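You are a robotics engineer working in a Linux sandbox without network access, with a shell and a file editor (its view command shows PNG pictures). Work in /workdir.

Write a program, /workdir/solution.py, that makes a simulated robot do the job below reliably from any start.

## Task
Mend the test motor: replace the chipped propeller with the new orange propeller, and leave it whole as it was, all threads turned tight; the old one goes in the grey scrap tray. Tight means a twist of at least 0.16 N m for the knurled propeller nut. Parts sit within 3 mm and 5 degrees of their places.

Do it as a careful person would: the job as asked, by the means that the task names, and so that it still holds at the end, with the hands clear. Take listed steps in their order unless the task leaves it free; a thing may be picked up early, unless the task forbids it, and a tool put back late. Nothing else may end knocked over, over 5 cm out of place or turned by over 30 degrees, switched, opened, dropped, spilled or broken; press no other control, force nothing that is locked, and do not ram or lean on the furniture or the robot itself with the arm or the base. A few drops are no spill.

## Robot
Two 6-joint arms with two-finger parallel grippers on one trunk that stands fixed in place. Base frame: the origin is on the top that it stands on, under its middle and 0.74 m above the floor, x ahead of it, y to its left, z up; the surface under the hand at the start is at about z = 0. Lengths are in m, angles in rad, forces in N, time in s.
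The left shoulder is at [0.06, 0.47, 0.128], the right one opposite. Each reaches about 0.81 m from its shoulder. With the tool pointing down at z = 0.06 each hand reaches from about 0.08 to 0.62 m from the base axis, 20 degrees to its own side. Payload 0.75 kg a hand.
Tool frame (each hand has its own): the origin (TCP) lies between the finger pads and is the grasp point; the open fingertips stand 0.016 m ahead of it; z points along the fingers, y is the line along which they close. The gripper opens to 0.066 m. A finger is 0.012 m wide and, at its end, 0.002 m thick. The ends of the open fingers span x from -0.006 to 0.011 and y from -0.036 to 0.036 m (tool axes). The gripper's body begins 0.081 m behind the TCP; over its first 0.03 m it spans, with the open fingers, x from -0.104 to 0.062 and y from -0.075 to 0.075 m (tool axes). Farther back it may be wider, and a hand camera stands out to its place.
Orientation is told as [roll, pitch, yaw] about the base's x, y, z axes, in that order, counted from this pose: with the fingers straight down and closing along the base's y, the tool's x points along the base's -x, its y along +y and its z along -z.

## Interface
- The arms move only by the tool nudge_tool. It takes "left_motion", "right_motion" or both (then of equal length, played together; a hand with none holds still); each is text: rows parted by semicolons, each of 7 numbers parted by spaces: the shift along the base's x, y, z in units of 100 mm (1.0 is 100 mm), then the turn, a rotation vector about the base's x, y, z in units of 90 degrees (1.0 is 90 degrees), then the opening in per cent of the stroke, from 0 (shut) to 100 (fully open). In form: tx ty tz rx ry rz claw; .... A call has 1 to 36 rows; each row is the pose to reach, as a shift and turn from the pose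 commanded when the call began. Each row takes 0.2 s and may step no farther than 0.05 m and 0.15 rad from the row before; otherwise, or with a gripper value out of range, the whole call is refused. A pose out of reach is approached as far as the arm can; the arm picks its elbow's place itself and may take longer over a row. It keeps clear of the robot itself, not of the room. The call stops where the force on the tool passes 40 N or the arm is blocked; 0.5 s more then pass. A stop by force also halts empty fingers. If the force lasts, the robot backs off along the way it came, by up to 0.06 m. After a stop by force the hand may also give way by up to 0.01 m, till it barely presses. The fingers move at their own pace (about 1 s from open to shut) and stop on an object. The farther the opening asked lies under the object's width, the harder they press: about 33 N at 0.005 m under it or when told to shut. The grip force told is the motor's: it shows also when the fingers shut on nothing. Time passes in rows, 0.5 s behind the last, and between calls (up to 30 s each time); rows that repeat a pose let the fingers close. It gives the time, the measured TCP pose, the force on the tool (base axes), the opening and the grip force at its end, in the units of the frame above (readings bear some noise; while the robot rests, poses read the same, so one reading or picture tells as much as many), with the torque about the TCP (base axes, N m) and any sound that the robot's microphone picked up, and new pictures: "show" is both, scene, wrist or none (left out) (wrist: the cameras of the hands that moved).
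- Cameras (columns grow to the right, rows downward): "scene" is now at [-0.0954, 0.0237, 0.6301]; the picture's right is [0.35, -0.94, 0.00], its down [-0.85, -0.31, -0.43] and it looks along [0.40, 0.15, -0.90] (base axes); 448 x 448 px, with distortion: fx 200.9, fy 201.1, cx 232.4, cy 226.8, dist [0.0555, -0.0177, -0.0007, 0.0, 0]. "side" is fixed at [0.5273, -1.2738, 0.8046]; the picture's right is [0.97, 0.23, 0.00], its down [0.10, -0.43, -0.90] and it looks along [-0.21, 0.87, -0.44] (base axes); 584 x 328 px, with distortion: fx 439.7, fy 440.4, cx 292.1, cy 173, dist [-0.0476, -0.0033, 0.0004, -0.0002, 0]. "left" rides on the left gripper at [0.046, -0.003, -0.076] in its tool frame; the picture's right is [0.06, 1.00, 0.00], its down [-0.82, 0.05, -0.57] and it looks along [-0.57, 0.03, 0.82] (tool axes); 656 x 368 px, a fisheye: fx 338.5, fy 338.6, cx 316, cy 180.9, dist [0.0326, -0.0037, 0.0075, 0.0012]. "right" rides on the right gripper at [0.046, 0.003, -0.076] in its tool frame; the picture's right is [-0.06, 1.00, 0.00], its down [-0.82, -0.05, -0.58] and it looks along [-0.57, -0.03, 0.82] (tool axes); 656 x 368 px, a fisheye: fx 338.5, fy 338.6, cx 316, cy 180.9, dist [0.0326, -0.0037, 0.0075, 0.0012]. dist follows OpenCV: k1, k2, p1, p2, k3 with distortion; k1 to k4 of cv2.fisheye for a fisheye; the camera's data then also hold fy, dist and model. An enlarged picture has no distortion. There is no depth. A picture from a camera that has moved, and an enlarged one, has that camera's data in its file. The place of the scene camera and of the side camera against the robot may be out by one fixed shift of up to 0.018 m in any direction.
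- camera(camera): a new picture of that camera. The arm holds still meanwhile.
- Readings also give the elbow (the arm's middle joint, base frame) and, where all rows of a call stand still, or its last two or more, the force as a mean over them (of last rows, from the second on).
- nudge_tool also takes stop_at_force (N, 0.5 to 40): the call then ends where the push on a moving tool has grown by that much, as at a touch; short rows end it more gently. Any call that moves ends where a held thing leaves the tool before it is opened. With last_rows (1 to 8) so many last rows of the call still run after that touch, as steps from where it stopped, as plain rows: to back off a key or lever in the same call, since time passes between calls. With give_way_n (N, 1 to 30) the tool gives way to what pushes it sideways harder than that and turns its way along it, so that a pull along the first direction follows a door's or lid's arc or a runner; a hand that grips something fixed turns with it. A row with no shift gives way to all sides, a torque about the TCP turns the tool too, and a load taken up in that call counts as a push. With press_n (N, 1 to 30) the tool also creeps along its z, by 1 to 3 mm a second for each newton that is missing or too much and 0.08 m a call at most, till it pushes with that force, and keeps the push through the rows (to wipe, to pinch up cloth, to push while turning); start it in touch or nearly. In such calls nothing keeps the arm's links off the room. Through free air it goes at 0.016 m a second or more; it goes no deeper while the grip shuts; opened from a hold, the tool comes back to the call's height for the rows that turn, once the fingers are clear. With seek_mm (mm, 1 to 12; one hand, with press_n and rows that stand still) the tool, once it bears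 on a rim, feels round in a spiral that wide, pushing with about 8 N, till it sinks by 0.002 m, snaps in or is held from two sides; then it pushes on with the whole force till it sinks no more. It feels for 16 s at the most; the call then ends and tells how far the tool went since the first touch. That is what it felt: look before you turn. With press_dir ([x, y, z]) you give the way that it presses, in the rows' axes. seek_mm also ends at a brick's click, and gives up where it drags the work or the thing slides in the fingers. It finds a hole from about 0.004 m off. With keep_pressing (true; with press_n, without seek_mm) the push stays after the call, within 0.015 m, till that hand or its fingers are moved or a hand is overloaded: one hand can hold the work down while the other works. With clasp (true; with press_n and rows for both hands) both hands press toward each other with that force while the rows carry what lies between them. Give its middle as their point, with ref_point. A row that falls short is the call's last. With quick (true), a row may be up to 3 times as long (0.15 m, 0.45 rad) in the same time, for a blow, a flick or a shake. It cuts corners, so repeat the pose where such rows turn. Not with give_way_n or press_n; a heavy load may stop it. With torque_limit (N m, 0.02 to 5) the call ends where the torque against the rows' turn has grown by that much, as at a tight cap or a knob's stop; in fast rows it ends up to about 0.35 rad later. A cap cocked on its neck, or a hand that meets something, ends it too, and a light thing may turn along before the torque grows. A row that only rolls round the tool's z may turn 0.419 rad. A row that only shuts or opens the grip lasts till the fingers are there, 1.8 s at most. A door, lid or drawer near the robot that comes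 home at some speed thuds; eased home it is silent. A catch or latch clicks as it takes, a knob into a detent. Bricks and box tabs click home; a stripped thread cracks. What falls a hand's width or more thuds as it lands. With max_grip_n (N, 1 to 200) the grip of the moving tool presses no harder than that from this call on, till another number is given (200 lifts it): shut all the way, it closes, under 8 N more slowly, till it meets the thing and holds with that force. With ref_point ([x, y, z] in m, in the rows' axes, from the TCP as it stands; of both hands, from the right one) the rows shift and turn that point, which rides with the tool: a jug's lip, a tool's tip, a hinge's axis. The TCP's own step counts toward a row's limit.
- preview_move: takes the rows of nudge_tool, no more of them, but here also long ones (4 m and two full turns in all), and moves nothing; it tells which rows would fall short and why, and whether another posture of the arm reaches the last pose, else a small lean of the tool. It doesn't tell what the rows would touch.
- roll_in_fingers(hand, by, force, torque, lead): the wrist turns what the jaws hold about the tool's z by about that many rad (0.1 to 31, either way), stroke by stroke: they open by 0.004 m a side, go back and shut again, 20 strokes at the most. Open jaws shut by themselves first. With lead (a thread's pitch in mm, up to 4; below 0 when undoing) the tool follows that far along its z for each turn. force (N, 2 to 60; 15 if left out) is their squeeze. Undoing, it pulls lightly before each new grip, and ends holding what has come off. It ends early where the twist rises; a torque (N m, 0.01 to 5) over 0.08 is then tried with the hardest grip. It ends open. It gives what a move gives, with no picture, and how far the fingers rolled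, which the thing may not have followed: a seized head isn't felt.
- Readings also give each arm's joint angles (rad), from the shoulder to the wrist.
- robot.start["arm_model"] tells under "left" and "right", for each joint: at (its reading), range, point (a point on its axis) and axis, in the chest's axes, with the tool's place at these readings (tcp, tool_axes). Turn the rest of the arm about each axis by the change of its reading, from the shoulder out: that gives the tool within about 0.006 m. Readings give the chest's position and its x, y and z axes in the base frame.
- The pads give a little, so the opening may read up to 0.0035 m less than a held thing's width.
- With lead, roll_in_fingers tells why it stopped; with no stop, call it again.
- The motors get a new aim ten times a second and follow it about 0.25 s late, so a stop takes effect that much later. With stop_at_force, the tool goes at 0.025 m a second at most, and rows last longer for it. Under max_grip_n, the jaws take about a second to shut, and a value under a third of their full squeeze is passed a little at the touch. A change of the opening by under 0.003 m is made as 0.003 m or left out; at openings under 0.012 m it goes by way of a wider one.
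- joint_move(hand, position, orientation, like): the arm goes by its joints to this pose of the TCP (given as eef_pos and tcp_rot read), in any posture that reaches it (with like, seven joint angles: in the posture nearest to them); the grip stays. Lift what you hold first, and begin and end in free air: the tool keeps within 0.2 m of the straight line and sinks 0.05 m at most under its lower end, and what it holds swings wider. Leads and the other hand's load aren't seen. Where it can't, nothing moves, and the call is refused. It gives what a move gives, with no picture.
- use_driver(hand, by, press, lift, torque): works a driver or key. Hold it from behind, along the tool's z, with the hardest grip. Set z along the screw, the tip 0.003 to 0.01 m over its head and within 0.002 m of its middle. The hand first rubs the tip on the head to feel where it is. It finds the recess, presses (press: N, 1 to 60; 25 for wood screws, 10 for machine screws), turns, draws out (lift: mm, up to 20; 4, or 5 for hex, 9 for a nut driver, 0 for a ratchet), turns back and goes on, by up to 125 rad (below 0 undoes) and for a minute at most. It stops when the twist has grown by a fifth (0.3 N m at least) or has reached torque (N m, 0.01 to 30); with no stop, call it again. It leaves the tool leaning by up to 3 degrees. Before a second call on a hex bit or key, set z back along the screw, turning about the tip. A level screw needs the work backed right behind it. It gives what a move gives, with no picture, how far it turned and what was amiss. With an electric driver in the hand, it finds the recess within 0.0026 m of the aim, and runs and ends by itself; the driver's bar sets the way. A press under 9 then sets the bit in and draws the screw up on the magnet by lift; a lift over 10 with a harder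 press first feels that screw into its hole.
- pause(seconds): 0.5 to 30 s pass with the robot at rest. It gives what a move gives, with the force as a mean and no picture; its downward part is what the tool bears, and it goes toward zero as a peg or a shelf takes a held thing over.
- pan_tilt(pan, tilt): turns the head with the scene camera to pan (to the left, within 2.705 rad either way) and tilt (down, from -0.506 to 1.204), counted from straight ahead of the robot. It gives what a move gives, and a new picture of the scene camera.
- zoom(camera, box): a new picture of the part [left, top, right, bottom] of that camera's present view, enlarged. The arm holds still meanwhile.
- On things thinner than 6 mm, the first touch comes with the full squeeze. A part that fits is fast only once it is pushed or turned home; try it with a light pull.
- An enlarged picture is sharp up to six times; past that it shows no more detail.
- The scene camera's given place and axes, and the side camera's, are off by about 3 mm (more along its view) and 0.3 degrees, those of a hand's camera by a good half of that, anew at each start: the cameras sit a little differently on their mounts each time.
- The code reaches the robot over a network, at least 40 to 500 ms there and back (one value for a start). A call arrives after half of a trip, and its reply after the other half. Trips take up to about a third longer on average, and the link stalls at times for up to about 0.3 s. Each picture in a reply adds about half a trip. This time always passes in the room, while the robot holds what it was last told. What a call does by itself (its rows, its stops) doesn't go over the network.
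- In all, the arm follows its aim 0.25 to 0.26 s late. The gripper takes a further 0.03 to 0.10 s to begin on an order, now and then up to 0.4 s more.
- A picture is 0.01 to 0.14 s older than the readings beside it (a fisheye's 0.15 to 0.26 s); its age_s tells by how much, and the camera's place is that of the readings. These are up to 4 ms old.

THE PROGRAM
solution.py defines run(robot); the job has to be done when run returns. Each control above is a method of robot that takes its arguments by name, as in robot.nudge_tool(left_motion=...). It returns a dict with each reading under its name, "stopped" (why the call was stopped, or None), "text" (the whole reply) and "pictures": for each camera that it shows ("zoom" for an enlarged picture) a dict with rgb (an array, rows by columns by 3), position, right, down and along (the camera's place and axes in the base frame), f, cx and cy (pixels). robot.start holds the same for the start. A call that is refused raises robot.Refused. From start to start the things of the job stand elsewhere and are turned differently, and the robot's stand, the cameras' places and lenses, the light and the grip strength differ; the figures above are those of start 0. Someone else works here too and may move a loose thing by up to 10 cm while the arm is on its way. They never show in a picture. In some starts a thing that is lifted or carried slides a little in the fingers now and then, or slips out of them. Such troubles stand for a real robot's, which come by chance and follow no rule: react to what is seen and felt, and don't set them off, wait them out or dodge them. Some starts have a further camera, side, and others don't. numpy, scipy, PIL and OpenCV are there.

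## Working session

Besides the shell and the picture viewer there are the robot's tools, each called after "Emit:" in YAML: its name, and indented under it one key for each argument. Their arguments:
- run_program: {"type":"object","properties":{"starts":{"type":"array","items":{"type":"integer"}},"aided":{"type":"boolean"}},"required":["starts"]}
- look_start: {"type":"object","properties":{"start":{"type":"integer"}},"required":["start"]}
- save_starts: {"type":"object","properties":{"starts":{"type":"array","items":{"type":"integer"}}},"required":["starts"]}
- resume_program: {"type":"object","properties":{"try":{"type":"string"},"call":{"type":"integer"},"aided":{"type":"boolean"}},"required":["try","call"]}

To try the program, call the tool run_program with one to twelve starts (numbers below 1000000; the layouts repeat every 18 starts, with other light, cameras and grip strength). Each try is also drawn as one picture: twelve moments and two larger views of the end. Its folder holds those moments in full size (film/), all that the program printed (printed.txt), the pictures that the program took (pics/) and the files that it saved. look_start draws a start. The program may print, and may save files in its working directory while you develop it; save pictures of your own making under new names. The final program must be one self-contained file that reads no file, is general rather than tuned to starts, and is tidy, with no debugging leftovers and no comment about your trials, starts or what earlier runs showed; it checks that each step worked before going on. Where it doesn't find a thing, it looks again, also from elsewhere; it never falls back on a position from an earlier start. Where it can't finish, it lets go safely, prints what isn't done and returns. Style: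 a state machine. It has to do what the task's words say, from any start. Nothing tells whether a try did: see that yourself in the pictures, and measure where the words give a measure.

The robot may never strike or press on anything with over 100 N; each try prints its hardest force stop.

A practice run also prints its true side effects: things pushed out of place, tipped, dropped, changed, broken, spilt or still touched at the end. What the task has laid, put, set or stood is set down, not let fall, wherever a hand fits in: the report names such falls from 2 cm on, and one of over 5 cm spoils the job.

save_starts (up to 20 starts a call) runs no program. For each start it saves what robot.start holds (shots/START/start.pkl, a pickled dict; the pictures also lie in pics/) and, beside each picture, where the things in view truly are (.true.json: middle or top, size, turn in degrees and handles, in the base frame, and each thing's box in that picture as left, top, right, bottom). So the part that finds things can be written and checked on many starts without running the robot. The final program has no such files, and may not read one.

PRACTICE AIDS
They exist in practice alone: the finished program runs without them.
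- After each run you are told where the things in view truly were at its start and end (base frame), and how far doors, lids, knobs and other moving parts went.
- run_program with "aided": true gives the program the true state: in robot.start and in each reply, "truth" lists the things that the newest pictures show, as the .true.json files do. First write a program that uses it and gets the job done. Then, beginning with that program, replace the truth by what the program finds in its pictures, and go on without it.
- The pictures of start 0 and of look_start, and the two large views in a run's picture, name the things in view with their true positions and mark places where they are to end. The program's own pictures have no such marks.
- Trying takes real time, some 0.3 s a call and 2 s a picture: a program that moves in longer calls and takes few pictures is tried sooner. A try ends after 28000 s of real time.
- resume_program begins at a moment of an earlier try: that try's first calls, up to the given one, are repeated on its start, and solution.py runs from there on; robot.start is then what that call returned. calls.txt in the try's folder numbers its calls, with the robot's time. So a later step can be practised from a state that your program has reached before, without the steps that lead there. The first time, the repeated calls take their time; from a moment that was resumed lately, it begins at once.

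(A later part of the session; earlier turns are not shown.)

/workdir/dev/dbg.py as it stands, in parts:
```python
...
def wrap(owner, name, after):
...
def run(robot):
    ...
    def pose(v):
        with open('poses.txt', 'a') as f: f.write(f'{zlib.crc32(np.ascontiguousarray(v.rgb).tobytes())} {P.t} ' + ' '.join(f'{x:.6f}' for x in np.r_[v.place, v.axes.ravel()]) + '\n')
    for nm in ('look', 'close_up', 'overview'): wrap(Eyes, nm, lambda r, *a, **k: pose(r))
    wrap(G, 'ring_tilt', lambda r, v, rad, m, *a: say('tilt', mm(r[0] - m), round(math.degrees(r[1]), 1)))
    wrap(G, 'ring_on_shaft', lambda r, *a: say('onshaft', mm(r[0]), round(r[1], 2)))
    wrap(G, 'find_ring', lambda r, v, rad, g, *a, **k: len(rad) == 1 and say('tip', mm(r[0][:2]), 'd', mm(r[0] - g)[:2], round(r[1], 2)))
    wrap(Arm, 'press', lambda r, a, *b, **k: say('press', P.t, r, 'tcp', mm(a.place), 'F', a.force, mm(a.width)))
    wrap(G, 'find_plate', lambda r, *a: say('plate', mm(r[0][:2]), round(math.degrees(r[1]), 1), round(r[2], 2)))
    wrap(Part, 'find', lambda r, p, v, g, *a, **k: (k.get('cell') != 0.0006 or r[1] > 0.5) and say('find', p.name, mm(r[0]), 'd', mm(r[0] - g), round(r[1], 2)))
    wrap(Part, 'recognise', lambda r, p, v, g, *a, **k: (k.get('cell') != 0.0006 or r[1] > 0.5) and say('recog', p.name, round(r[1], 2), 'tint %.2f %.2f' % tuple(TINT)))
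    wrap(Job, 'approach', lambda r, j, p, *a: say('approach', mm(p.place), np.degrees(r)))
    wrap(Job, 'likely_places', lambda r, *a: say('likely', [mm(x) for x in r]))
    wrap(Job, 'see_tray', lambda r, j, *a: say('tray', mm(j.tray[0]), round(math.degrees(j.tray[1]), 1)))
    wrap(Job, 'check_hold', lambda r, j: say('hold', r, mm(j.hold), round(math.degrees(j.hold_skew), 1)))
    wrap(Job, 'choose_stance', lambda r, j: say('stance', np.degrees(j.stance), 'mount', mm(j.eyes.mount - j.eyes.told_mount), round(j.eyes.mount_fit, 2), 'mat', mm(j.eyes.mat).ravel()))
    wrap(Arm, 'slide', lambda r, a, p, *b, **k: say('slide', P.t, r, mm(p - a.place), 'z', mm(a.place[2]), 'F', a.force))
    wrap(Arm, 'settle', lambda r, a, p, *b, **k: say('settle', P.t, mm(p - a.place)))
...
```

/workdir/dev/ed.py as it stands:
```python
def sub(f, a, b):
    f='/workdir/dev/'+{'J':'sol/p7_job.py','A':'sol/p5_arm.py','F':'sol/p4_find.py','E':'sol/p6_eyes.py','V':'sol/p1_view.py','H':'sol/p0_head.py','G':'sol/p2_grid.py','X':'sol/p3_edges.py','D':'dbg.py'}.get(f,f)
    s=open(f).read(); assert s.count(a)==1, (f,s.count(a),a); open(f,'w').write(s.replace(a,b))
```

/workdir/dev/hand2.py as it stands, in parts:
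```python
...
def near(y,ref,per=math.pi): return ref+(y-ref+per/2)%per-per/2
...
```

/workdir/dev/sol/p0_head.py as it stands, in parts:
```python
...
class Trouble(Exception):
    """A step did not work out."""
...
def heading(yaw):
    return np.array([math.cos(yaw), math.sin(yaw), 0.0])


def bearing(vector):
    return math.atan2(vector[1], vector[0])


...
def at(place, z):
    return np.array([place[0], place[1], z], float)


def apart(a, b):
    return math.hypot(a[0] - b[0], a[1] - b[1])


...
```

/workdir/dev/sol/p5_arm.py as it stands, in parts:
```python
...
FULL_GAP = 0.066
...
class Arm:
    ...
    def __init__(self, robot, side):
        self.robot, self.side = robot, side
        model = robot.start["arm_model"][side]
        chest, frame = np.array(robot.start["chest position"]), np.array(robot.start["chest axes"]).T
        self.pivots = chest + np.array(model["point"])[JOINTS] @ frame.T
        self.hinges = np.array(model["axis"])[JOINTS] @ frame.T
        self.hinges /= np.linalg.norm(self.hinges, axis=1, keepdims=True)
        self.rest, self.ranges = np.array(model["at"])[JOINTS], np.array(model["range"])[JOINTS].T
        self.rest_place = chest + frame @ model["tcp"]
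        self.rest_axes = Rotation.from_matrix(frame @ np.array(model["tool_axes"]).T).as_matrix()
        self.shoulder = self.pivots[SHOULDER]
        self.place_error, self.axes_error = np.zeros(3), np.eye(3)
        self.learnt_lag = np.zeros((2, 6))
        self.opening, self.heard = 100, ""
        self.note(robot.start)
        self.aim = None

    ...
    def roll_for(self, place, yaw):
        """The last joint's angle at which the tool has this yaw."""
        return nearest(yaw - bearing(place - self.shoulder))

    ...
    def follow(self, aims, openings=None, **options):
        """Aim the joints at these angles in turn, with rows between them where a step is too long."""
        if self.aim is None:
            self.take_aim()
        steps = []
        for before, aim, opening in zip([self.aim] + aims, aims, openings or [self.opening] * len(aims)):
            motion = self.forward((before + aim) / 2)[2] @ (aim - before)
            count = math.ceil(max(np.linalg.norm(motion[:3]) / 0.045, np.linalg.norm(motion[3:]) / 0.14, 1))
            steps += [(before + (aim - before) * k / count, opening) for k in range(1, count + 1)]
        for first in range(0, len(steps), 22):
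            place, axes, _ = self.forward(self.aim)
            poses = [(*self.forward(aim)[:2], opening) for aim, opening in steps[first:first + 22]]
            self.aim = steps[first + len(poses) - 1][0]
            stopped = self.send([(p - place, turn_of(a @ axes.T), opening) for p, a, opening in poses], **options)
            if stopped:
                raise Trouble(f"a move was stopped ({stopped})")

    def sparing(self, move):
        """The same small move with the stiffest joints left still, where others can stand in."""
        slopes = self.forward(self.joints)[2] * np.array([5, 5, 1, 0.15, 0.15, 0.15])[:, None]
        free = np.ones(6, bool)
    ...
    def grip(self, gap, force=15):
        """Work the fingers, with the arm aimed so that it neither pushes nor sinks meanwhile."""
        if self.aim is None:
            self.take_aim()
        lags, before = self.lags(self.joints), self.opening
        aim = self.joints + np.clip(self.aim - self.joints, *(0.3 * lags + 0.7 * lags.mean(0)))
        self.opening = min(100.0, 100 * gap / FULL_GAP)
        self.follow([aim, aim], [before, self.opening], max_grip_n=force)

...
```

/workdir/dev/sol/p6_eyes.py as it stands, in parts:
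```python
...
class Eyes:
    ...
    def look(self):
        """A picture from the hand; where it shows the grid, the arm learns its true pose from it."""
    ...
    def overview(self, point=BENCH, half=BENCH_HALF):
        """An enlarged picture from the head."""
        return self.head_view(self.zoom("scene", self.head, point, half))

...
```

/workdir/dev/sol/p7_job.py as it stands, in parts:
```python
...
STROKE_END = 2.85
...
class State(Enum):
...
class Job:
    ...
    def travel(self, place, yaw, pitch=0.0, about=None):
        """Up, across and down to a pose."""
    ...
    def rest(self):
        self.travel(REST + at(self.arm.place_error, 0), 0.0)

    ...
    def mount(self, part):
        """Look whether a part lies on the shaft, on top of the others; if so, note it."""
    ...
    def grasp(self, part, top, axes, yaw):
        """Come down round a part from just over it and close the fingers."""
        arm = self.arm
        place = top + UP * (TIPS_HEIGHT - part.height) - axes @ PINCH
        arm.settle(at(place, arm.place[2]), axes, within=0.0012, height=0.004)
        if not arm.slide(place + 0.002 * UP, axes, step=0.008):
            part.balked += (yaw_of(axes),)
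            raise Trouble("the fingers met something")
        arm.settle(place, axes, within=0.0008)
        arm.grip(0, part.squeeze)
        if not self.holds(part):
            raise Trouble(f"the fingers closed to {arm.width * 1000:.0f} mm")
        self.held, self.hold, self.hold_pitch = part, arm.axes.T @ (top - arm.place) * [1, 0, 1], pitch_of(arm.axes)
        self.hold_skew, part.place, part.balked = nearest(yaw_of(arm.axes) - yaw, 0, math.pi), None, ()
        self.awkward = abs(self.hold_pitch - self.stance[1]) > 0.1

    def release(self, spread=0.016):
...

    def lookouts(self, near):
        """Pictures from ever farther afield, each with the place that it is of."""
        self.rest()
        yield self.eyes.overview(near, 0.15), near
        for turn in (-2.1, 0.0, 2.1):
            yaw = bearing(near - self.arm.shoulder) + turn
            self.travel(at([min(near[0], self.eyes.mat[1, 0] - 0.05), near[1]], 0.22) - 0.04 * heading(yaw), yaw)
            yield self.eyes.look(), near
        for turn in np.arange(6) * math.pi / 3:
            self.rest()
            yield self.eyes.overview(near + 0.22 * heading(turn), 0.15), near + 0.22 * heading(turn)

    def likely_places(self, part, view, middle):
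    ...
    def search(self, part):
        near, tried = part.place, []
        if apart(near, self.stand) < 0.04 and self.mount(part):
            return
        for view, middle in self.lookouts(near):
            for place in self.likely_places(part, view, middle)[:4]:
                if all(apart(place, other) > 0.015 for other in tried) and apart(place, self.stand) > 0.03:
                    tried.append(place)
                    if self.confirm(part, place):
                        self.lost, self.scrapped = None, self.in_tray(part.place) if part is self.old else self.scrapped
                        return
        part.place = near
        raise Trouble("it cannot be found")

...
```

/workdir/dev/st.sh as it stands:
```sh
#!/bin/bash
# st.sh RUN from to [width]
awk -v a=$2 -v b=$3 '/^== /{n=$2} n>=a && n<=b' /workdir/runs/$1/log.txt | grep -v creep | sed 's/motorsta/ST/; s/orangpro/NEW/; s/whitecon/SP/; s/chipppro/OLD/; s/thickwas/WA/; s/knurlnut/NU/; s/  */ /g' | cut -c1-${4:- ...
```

Emit:
run_program:
  starts: [124,125,126,127,128,129,130]
  aided: true

```text
start 124: the program ran to its end; ended at 350 s after 208 calls; force stops 0; side effects: none; picture: runs/046_start124/film.png
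truly, at the start (base frame, m): motor test stand middle [0.348, 0.085, 0.061], turned -90.0 degrees; orange propeller middle [0.346, 0.27, 0.006], turned 148.0 degrees; white spinner cone middle [0.348, 0.085, 0.115], turned -90.0 degrees; chipped propeller middle [0.348, 0.094, 0.083], turned -90.0 degrees; scrap top [0.265, -0.099, 0.004], turned -92.0 degrees; grey scrap tray middle [0.265, -0.099, 0.011], turned -92.0 degrees; yellow supply lead middle [0.316, -0.251, 0.003]; yellow plug middle [0.355, -0.29, 0.006], turned -90.0 degrees; leaflet middle [0.612, 0.149, 0.133], turned -93.0 degrees; white plug middle [0.374, -0.343, 0.006], turned -90.0 degrees
truly, at the end (base frame, m): motor test stand middle [0.348, 0.085, 0.061], turned -90.0 degrees; orange propeller middle [0.346, 0.27, 0.006], turned 148.0 degrees; thick washer middle [0.348, 0.084, 0.093], turned -90.0 degrees; knurled propeller nut middle [0.248, 0.127, 0.007], turned 130.0 degrees; white spinner cone middle [0.269, 0.225, 0.024], turned -177.0 degrees; chipped propeller middle [0.348, 0.094, 0.083], turned -90.0 degrees; scrap top [0.265, -0.099, 0.004], turned -92.0 degrees; white lead middle [0.279, -0.395, 0.002]; white plug middle [0.374, -0.447, 0.006], turned -90.0 degrees; red plug middle [0.378, -0.493, 0.006], turned -90.0 degrees; white plug middle [0.374, -0.343, 0.006], turned -90.0 degrees; yellow plug middle [0.355, -0.29, 0.006], turned -90.0 degrees; yellow supply lead middle [0.316, -0.251, 0.003]; purple hard-case pack middle [0.472, -0.625, 0.028], turned -90.0 degrees; grey scrap tray middle [0.265, -0.099, 0.011], turned -92.0 degrees
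SET_ASIDE (nut): it is no longer in the fingers

start 125: the program ran to its end; ended at 714 s after 405 calls; force stops 0; side effects: none; picture: runs/046_start125/film.png
truly, at the start (base frame, m): motor test stand middle [0.265, 0.255, 0.061], turned -146.0 degrees; orange propeller middle [0.412, 0.281, 0.006], turned 99.0 degrees; white spinner cone middle [0.265, 0.255, 0.115], turned -146.0 degrees; chipped propeller middle [0.273, 0.26, 0.083], turned -146.0 degrees; scrap top [0.342, 0.029, 0.004], turned -102.0 degrees; purple hard-case pack middle [0.472, -0.525, 0.028], turned -90.0 degrees; red plug middle [0.378, -0.393, 0.006], turned -90.0 degrees; white plug middle [0.374, -0.347, 0.006], turned -90.0 degrees; white lead middle [0.279, -0.295, 0.002]; white plug middle [0.374, -0.243, 0.006], turned -90.0 degrees; yellow plug middle [0.355, -0.19, 0.006], turned -90.0 degrees; yellow supply lead middle [0.316, -0.151, 0.003]; green receiver battery middle [0.358, -0.85, 0.015], turned -6.0 degrees; leaflet middle [0.617, 0.147, 0.133], turned -90.0 degrees; grey scrap tray middle [0.342, 0.029, 0.011], turned -102.0 degrees
truly, at the end (base frame, m): motor test stand middle [0.265, 0.254, 0.061], turned -146.0 degrees; orange propeller middle [0.412, 0.281, 0.006], turned 99.0 degrees; thick washer middle [0.265, 0.255, 0.093], turned -146.0 degrees; knurled propeller nut middle [0.265, 0.254, 0.112], turned -86.0 degrees; white spinner cone middle [0.366, 0.129, 0.024], turned -100.0 degrees; chipped propeller middle [0.273, 0.26, 0.083], turned -146.0 degrees; scrap top [0.342, 0.029, 0.004], turned -102.0 degrees; purple hard-case pack middle [0.472, -0.525, 0.028], turned -90.0 degrees; red plug middle [0.378, -0.393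, 0.006], turned -90.0 degrees; white plug middle [0.374, -0.347, 0.006], turned -90.0 degrees; white lead middle [0.279, -0.295, 0.002]; white plug middle [0.374, -0.243, 0.006], turned -90.0 degrees; yellow plug middle [0.355, -0.19, 0.006], turned -90.0 degrees; yellow supply lead middle [0.316, -0.151, 0.003]; green receiver battery middle [0.358, -0.85, 0.015], turned -6.0 degrees
SET_ASIDE (nut): it is no longer in the fingers
SEARCH (nut): it cannot be found
SEARCH (nut): it cannot be found
SEARCH (nut): it cannot be found
SEARCH (nut): it cannot be found
SEARCH (nut): it cannot be found
SEARCH (nut): it cannot be found
SEARCH (nut): it cannot be found
SEARCH (nut): it cannot be found
SEARCH (nut): it cannot be found
SEARCH (nut): it cannot be found
Not done: the new propeller is not on the motor; the nut is not on the motor; the spinner is not on the motor; the chipped propeller is not in the tray; the nut is not tight; the spinner has not snapped home.

start 126: the program ran to its end; ended at 767 s after 487 calls; force stops 0; side effects: none; picture: runs/046_start126/film.png
truly, at the start (base frame, m): motor test stand middle [0.325, 0.084, 0.061], turned -130.0 degrees; orange propeller middle [0.293, 0.359, 0.006], turned -160.0 degrees; white spinner cone middle [0.325, 0.084, 0.115], turned -130.0 degrees; chipped propeller middle [0.331, 0.091, 0.083], turned -130.0 degrees; scrap top [0.219, -0.121, 0.004], turned -94.0 degrees; grey scrap tray middle [0.219, -0.121, 0.011], turned -94.0 degrees; leaflet middle [0.573, 0.117, 0.133], turned -95.0 degrees; yellow supply lead middle [0.266, -0.251, 0.003]; yellow plug middle [0.305, -0.29, 0.006], turned -90.0 degrees; white plug middle [0.324, -0.343, 0.006], turned -90.0 degrees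; white lead middle [0.229, -0.395, 0.002]
truly, at the end (base frame, m): motor test stand middle [0.324, 0.084, 0.061], turned -130.0 degrees; orange propeller middle [0.293, 0.359, 0.006], turned -160.0 degrees; thick washer middle [0.324, 0.084, 0.093], turned -130.0 degrees; knurled propeller nut middle [0.324, 0.084, 0.112], turned -38.0 degrees; white spinner cone middle [0.254, 0.23, 0.024], turned -160.0 degrees; chipped propeller middle [0.331, 0.092, 0.083], turned -130.0 degrees; scrap top [0.219, -0.121, 0.004], turned -94.0 degrees; white plug middle [0.324, -0.447, 0.006], turned -90.0 degrees; white lead middle [0.229, -0.395, 0.002]; red plug middle [0.328, -0.493, 0.006], turned -90.0 degrees; white plug middle [0.324, -0.343, 0.006], turned -90.0 degrees; yellow plug middle [0.305, -0.29, 0.006], turned -90.0 degrees; yellow supply lead middle [0.266, -0.251, 0.003]; purple hard-case pack middle [0.422, -0.625, 0.028], turned -90.0 degrees; grey scrap tray middle [0.219, -0.121, 0.011], turned -94.0 degrees
SURVEY: the motor does not show
SET_ASIDE (nut): it is no longer in the fingers
SEARCH (nut): it cannot be found
SEARCH (nut): it cannot be found
SEARCH (nut): it cannot be found
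SEARCH (nut): it cannot be found
SEARCH (nut): it cannot be found
SEARCH (nut): it cannot be found
SEARCH (nut): it cannot be found
SEARCH (nut): it cannot be found
SEARCH (nut): it cannot be found
SEARCH (nut): it cannot be found
Not done: the new propeller is not on the motor; the nut is not on the motor; the spinner is not on the motor; the chipped propeller is not in the tray; the nut is not tight; the spinner has not snapped home.

start 127: the program ran to its end; ended at 722 s after 464 calls; force stops 0; side effects: none; picture: runs/046_start127/film.png
truly, at the start (base frame, m): motor test stand middle [0.273, 0.125, 0.061], turned -114.0 degrees; orange propeller middle [0.361, 0.307, 0.006], turned -30.0 degrees; white spinner cone middle [0.273, 0.125, 0.115], turned -114.0 degrees; chipped propeller middle [0.277, 0.134, 0.083], turned -114.0 degrees; scrap top [0.241, -0.099, 0.004], turned -62.0 degrees; red plug middle [0.378, -0.493, 0.006], turned -90.0 degrees; white plug middle [0.374, -0.447, 0.006], turned -90.0 degrees; white plug middle [0.374, -0.343, 0.006], turned -90.0 degrees; purple hard-case pack middle [0.472, -0.625, 0.028], turned -90.0 degrees; white lead middle [0.279, -0.395, 0.002]; yellow plug middle [0.355, -0.29, 0.006], turned -90.0 degrees; yellow supply lead middle [0.316, -0.251, 0.003]
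truly, at the end (base frame, m): motor test stand middle [0.273, 0.125, 0.061], turned -113.0 degrees; orange propeller middle [0.361, 0.307, 0.006], turned -30.0 degrees; thick washer middle [0.273, 0.125, 0.093], turned -113.0 degrees; knurled propeller nut middle [0.273, 0.125, 0.112], turned 9.0 degrees; white spinner cone middle [0.434, 0.136, 0.024], turned 60.0 degrees; chipped propeller middle [0.277, 0.134, 0.083], turned -113.0 degrees; scrap top [0.241, -0.099, 0.004], turned -62.0 degrees; red plug middle [0.378, -0.493, 0.006], turned -90.0 degrees; white plug middle [0.374, -0.447, 0.006], turned -90.0 degrees; white plug middle [0.374, -0.343, 0.006], turned -90.0 degrees; white lead middle [0.279, -0.395, 0.002]; purple hard-case pack middle [0.472, -0.625, 0.028], turned -90.0 degrees; yellow plug middle [0.355, -0.29, 0.006], turned -90.0 degrees; yellow supply lead middle [0.316, -0.251, 0.003]
SET_ASIDE (nut): it is no longer in the fingers
SEARCH (nut): it cannot be found
SEARCH (nut): it cannot be found
SEARCH (nut): it cannot be found
SEARCH (nut): it cannot be found
SEARCH (nut): it cannot be found
SEARCH (nut): it cannot be found
SEARCH (nut): it cannot be found
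SEARCH (nut): it cannot be found
SEARCH (nut): it cannot be found
SEARCH (nut): it cannot be found
Not done: the new propeller is not on the motor; the nut is not on the motor; the spinner is not on the motor; the chipped propeller is not in the tray; the nut is not tight; the spinner has not snapped home.

start 128: the program ran to its end; ended at 670 s after 410 calls; force stops 0; side effects: none; picture: runs/046_start128/film.png
truly, at the start (base frame, m): motor test stand middle [0.376, 0.106, 0.061], turned -44.0 degrees; orange propeller middle [0.288, 0.234, 0.006], turned 177.0 degrees; white spinner cone middle [0.376, 0.106, 0.115], turned -44.0 degrees; chipped propeller middle [0.369, 0.113, 0.083], turned -44.0 degrees; scrap top [0.215, -0.078, 0.004], turned -105.0 degrees; purple hard-case pack middle [0.422, -0.575, 0.028], turned -90.0 degrees; red plug middle [0.328, -0.443, 0.006], turned -90.0 degrees; white plug middle [0.324, -0.397, 0.006], turned -90.0 degrees; white plug middle [0.324, -0.293, 0.006], turned -90.0 degrees; white lead middle [0.229, -0.345, 0.002]; yellow plug middle [0.305, -0.24, 0.006], turned -90.0 degrees; leaflet middle [0.593, 0.125, 0.133], turned -91.0 degrees; yellow supply lead middle [0.266, -0.201, 0.003]
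truly, at the end (base frame, m): motor test stand middle [0.375, 0.106, 0.061], turned -44.0 degrees; orange propeller middle [0.288, 0.234, 0.006], turned 177.0 degrees; thick washer middle [0.375, 0.106, 0.093], turned -44.0 degrees; knurled propeller nut middle [0.375, 0.106, 0.112], turned 16.0 degrees; white spinner cone middle [0.23, 0.037, 0.024], turned -160.0 degrees; chipped propeller middle [0.368, 0.113, 0.083], turned -44.0 degrees; scrap top [0.215, -0.078, 0.004], turned -105.0 degrees; purple hard-case pack middle [0.422, -0.575, 0.028], turned -90.0 degrees; red plug middle [0.328, -0.443, 0.006], turned -90.0 degrees; white plug middle [0.324, -0.397, 0.006], turned -90.0 degrees; white plug middle [0.324, -0.293, 0.006], turned -90.0 degrees; white lead middle [0.229, -0.345, 0.002]; yellow plug middle [0.305, -0.24, 0.006], turned -90.0 degrees; yellow supply lead middle [0.266, -0.201, 0.003]
SET_ASIDE (nut): it is no longer in the fingers
While looking for the nut: the hand cannot get at that place
SEARCH (nut): it cannot be found
While looking for the nut: the hand cannot get at that place
SEARCH (nut): it cannot be found
While looking for the nut: the hand cannot get at that place
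SEARCH (nut): it cannot be found
While looking for the nut: the hand cannot get at that place
SEARCH (nut): it cannot be found
While looking for the nut: the hand cannot get at that place
SEARCH (nut): it cannot be found
While looking for the nut: the hand cannot get at that place
SEARCH (nut): it cannot be found
While looking for the nut: the hand cannot get at that place
SEARCH (nut): it cannot be found
While looking for the nut: the hand cannot get at that place
SEARCH (nut): it cannot be found
While looking for the nut: the hand cannot get at that place
SEARCH (nut): it cannot be found
While looking for the nut: the hand cannot get at that place
SEARCH (nut): it cannot be found
Not done: the new propeller is not on the motor; the nut is not on the motor; the spinner is not on the motor; the chipped propeller is not in the tray; the nut is not tight; the spinner has not snapped home.

start 129: the program ran to its end; ended at 892 s after 468 calls; force stops 0; side effects: none; picture: runs/046_start129/film.png
truly, at the start (base frame, m): motor test stand middle [0.255, 0.153, 0.061], turned -86.0 degrees; orange propeller middle [0.361, 0.317, 0.006], turned 153.0 degrees; white spinner cone middle [0.255, 0.153, 0.115], turned -86.0 degrees; chipped propeller middle [0.254, 0.163, 0.083], turned -86.0 degrees; scrap top [0.226, -0.038, 0.004], turned -87.0 degrees; white plug middle [0.324, -0.447, 0.006], turned -90.0 degrees; red plug middle [0.328, -0.493, 0.006], turned -90.0 degrees; purple hard-case pack middle [0.422, -0.625, 0.028], turned -90.0 degrees; white plug middle [0.324, -0.343, 0.006], turned -90.0 degrees; white lead middle [0.229, -0.395, 0.002]; yellow plug middle [0.305, -0.29, 0.006], turned -90.0 degrees; yellow supply lead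 middle [0.266, -0.251, 0.003]
truly, at the end (base frame, m): motor test stand middle [0.255, 0.153, 0.061], turned -86.0 degrees; orange propeller middle [0.361, 0.317, 0.006], turned 153.0 degrees; thick washer middle [0.255, 0.153, 0.093], turned -86.0 degrees; knurled propeller nut middle [0.255, 0.153, 0.112], turned 34.0 degrees; white spinner cone middle [0.411, 0.111, 0.024], turned 61.0 degrees; chipped propeller middle [0.254, 0.163, 0.083], turned -86.0 degrees; scrap top [0.226, -0.038, 0.004], turned -87.0 degrees; white plug middle [0.324, -0.447, 0.006], turned -90.0 degrees; red plug middle [0.328, -0.493, 0.006], turned -90.0 degrees; purple hard-case pack middle [0.422, -0.625, 0.028], turned -90.0 degrees; white plug middle [0.324, -0.343, 0.006], turned -90.0 degrees; white lead middle [0.229, -0.395, 0.002]; yellow plug middle [0.305, -0.29, 0.006], turned -90.0 degrees; yellow supply lead middle [0.266, -0.251, 0.003]
SET_ASIDE (nut): it is no longer in the fingers
SEARCH (nut): it cannot be found
SEARCH (nut): it cannot be found
SEARCH (nut): it cannot be found
SEARCH (nut): it cannot be found
SEARCH (nut): it cannot be found
SEARCH (nut): it cannot be found
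SEARCH (nut): it cannot be found
SEARCH (nut): it cannot be found
SEARCH (nut): it cannot be found
SEARCH (nut): it cannot be found
Not done: the new propeller is not on the motor; the nut is not on the motor; the spinner is not on the motor; the chipped propeller is not in the tray; the nut is not tight; the spinner has not snapped home.

start 130: the program ran to its end; ended at 626 s after 422 calls; force stops 0; side effects: none; picture: runs/046_start130/film.png
truly, at the start (base frame, m): motor test stand middle [0.431, 0.086, 0.061], turned -88.0 degrees; orange propeller middle [0.457, 0.284, 0.006], turned -99.0 degrees; white spinner cone middle [0.431, 0.086, 0.115], turned -88.0 degrees; chipped propeller middle [0.431, 0.096, 0.083], turned -88.0 degrees; scrap top [0.287, -0.06, 0.004], turned -97.0 degrees; grey scrap tray middle [0.287, -0.06, 0.011], turned -97.0 degrees; yellow supply lead middle [0.316, -0.25, 0.003]; yellow plug middle [0.355, -0.29, 0.006], turned -90.0 degrees; leaflet middle [0.636, -0.004, 0.133], turned -87.0 degrees; white plug middle [0.375, -0.343, 0.006], turned -90.0 degrees; white lead middle [0.279, -0.395, 0.002]; white plug middle [0.375, -0.447, 0.006], turned -90.0 degrees
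truly, at the end (base frame, m): motor test stand middle [0.431, 0.086, 0.061], turned -88.0 degrees; orange propeller middle [0.457, 0.284, 0.006], turned -99.0 degrees; thick washer middle [0.431, 0.086, 0.093], turned -88.0 degrees; knurled propeller nut middle [0.431, 0.086, 0.112], turned -56.0 degrees; white spinner cone middle [0.291, 0.164, 0.024], turned -112.0 degrees; chipped propeller middle [0.431, 0.096, 0.083], turned -88.0 degrees; scrap top [0.287, -0.06, 0.004], turned -97.0 degrees; white lead middle [0.279, -0.395, 0.002]; white plug middle [0.375, -0.447, 0.006], turned -90.0 degrees; red plug middle [0.378, -0.493, 0.006], turned -90.0 degrees; white plug middle [0.375, -0.343, 0.006], turned -90.0 degrees; yellow plug middle [0.355, -0.29, 0.006], turned -90.0 degrees; yellow supply lead middle [0.316, -0.25, 0.003]; purple hard-case pack middle [0.472, -0.625, 0.028], turned -90.0 degrees
SET_ASIDE (nut): it is no longer in the fingers
While looking for the nut: the hand cannot get at that place
SEARCH (nut): it cannot be found
While looking for the nut: the hand cannot get at that place
SEARCH (nut): it cannot be found
While looking for the nut: the hand cannot get at that place
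SEARCH (nut): it cannot be found
While looking for the nut: the hand cannot get at that place
SEARCH (nut): it cannot be found
While looking for the nut: the hand cannot get at that place
SEARCH (nut): it cannot be found
While looking for the nut: the hand cannot get at that place
SEARCH (nut): it cannot be found
While looking for the nut: the hand cannot get at that place
SEARCH (nut): it cannot be found
While looking for the nut: the hand cannot get at that place
SEARCH (nut): it cannot be found
While looking for the nut: the hand cannot get at that place
SEARCH (nut): it cannot be found
While looking for the nut: the hand cannot get at that place
SEARCH (nut): it cannot be found
Not done: the new propeller is not on the motor; the nut is not on the motor; the spinner is not on the motor; the chipped propeller is not in the tray; the nut is not tight; the spinner has not snapped home.
```

```bash
cd /workdir/dev; python3 - <<'E'
from ed import sub
sub('A','''        self.opening, self.heard = 100, ""
''','''        self.opening, self.heard = 100, ""
        self.least_width = 0.0               # under this the fingers have lost what they carry
''')
sub('A','''                raise Trouble(f"a move was stopped ({stopped})")
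''','''                raise Trouble(f"a move was stopped ({stopped})")
            if self.width < self.least_width:
                self.least_width = 0.0
                raise Trouble("it is no longer in the fingers")
''')
sub('A','''        self.opening = min(100.0, 100 * gap / FULL_GAP)
''','''        self.opening, self.least_width = min(100.0, 100 * gap / FULL_GAP), 0.0
''')
sub('A','''self.least_width = 0.0               # under this the fingers have lost what they carry''','''self.least_width = -1.0              # under this the fingers have lost what they carry''')
sub('A','''                self.least_width = 0.0
''','''                self.least_width = -1.0
''')
sub('A','''100 * gap / FULL_GAP), 0.0''','''100 * gap / FULL_GAP), -1.0''')
sub('J','''        self.awkward = abs(self.hold_pitch - self.stance[1]) > 0.1
''','''        self.awkward, arm.least_width = abs(self.hold_pitch - self.stance[1]) > 0.1, part.width - 0.004
''')
sub('J','''        """Pictures from ever farther afield, each with the place that it is of."""
        self.rest()
        yield self.eyes.overview(near, 0.15), near
        for turn in (-2.1, 0.0, 2.1):
            yaw = bearing(near - self.arm.shoulder) + turn
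            self.travel(at([min(near[0], self.eyes.mat[1, 0] - 0.05), near[1]], 0.22) - 0.04 * heading(yaw), yaw)
            yield self.eyes.look(), near
        for turn in np.arange(6) * math.pi / 3:
            self.rest()
            yield self.eyes.overview(near + 0.22 * heading(turn), 0.15), near + 0.22 * heading(turn)
''','''        """Pictures of a place and its surroundings, then of what the motor hides; each with its middle."""
        for middle in [near] + [near + 0.22 * heading(turn) for turn in start + np.arange(6) * math.pi / 3]:
            self.rest()
            yield self.eyes.overview(middle, 0.15), middle
        for middle in (near, self.stand)[:1 + (apart(near, self.stand) > 0.08)]:
            for yaw in start + np.arange(3) * 2 * math.pi / 3:
                place = at([min(middle[0], self.eyes.mat[1, 0] - 0.05), middle[1]], 0.22) - 0.04 * heading(yaw)
                if abs(self.arm.roll_for(place, yaw)) < STROKE_END:
                    self.travel(place, yaw)
                    yield self.eyes.look(), middle
''')
sub('J','def lookouts(self, near):','def lookouts(self, near, start):')
sub('J','''        near, tried = part.place, []
        if apart(near, self.stand) < 0.04 and self.mount(part):
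            return
        for view, middle in self.lookouts(near):
''','''        near, tried, visit = part.place, [], self.visits[State.SEARCH, part]
        if (apart(near, self.stand) < 0.06 or visit > 1) and self.mount(part):
            return
        for view, middle in self.lookouts(near, 0.7 * visit):
''')
sub('D','''wrap(Part, 'find', lambda r, p, v, g, *a, **k: (k.get('cell') != 0.0006 or r[1] > 0.5)''','''wrap(Part, 'find', lambda r, p, v, g, *a, **k: (k.get('cell') != 0.0006 and a[-1] != 0.0006)''')
E
grep -n "def rest" -A3 sol/p7_job.py; ./st.sh 046_start126 1 2 | head -20
```

```text
199:    def rest(self):
200-        self.travel(REST + at(self.arm.place_error, 0), 0.0)
201-
202-    def mat_in_view(self, place, yaw):
== 1 t=0.0 SURVEY 
 grip 6.6 66.0 66.0 tcp [362.7 293.1 250. ] F [ 2.5 -2.7 1.5]
 plate [325.9 82.3] 50.4 0.48
 plate [340.9 80.2] 50.4 0.34
 blades 50.0 0.9
!! SURVEY: the motor does not show
== 2 t=12.1 SURVEY [ST [325. 84. 61.] -130 0] [NEW [293. 359. 6.] -160 0] [SP [325. 84. 115.] -130 0] [OLD [331. 91. 83.] -130 0]
 grip 14.1 66.0 66.0 tcp [258.6 421.6 299.1] F [ 1.5 -1.4 0.3]
 plate [325.9 82.4] 50.3 0.52
 plate [339.5 78.7] 50.4 0.43
 blades 50.0 0.89
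 stance [50.4 0. ] mount [ 2.3 1.2 -1.4] 0.88 mat [ 172. -178. 517. 368.]
 look 22.2 True [16.9 1. 0.4] [-0.3 3.4 2.9] tcp [324.5 62. 201.7]
 plate [341.4 79.4] 50.4 0.59
 stance [50.4 0. ] mount [ 2.3 1.2 -1.4] 0.88 mat [ 175. -178. 517. 368.]
 blades 20.2 1.0
 trayshare 0.68
 tray [ 235.3 -123.2 22. ] 176.0
```

```bash
cd /workdir/dev; ls; cat build.sh; wc -l sol/*.py; cat f_drop.py
```

```text
005_start0.npy
005_start4.npy
018_start0.views.pkl
a10.py
a11.py
a2.py
a3.py
a4.py
a5.py
a6.py
a7.py
a8.py
a9.py
b1.py
b2.py
b3.py
b4.py
b5.py
b6.py
b7.py
b8.py
base.py
build.sh
cam.py
dbg.py
e1.py
e10.py
e11.py
e12.py
e13.py
e14.py
e15.py
e16.py
e17.py
e2.py
e3.py
e4.py
e5.py
e6.py
e7.py
e8.py
e9.py
ed.py
edges.py
f_drop.py
grid.py
hand.py
hand2.py
mont.py
off.py
ring.py
show.py
sol
sol.py
sol_bak1
st.sh
t1.py
t2.py
t3.py
t4.py
t5.py
t6.py
t_a.py
t_blade.py
t_blade2.py
t_col.py
t_like.py
t_reg.py
t_ring.py
t_shaft.py
t_tip.py
#!/bin/bash
# build.sh final | dev | RUN STATE
cd /workdir/dev
if [ "$1" = final ]; then cat sol/p*.py > ../solution.py; exit; fi
cat sol/p*.py dbg.py > ../solution.py
if [ "$1" != dev ]; then
  sed -i "s#^RESUME = None#RESUME = '/workdir/runs/$1/state$2.pkl'#" ../solution.py
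  T=$(grep "^== $2 t=" ../runs/$1/log.txt | sed 's/.* t=\([0-9.]*\).*/\1/')
  grep " $T s" ../runs/$1/calls.txt | tail -3
fi
python3 -m py_compile ../solution.py
if [ -n "$FAULT" ]; then python3 - <<'P'
import os
s=open('/workdir/solution.py').read()
open('/workdir/solution.py','w').write(s.replace('FAULT = None','FAULT = '+repr(open(os.environ['FAULT']).read())))
P
fi
   86 sol/p0_head.py
   94 sol/p1_view.py
  112 sol/p2_grid.py
   72 sol/p3_edges.py
  186 sol/p4_find.py
  256 sol/p5_arm.py
  107 sol/p6_eyes.py
  735 sol/p7_job.py
 1648 total
import random, time
rnd = random.Random(int(abs(P.start['left_eef_pos'][0]) * 1e6))
_sa = job.set_aside
done = []
def set_aside(part):
    if part is job.nut and not done:
        done.append(1)
        h = rnd.uniform(0.15, 0.185)
        job.arm.go(at(job.arm.place, h), job.arm.axes, pace=0.015)
        say('DROP at', h)
        job.arm.grip(0.03)
        P.pause(seconds=3)
        job.arm.grip(0)
    return _sa(part)
job.set_aside = set_aside
_to = job.take_off
def take_off(part):
    if part is job.washer:
        job.rest(); job.eyes.overview()
        raise SystemExit
    return _to(part)
job.take_off = take_off
```

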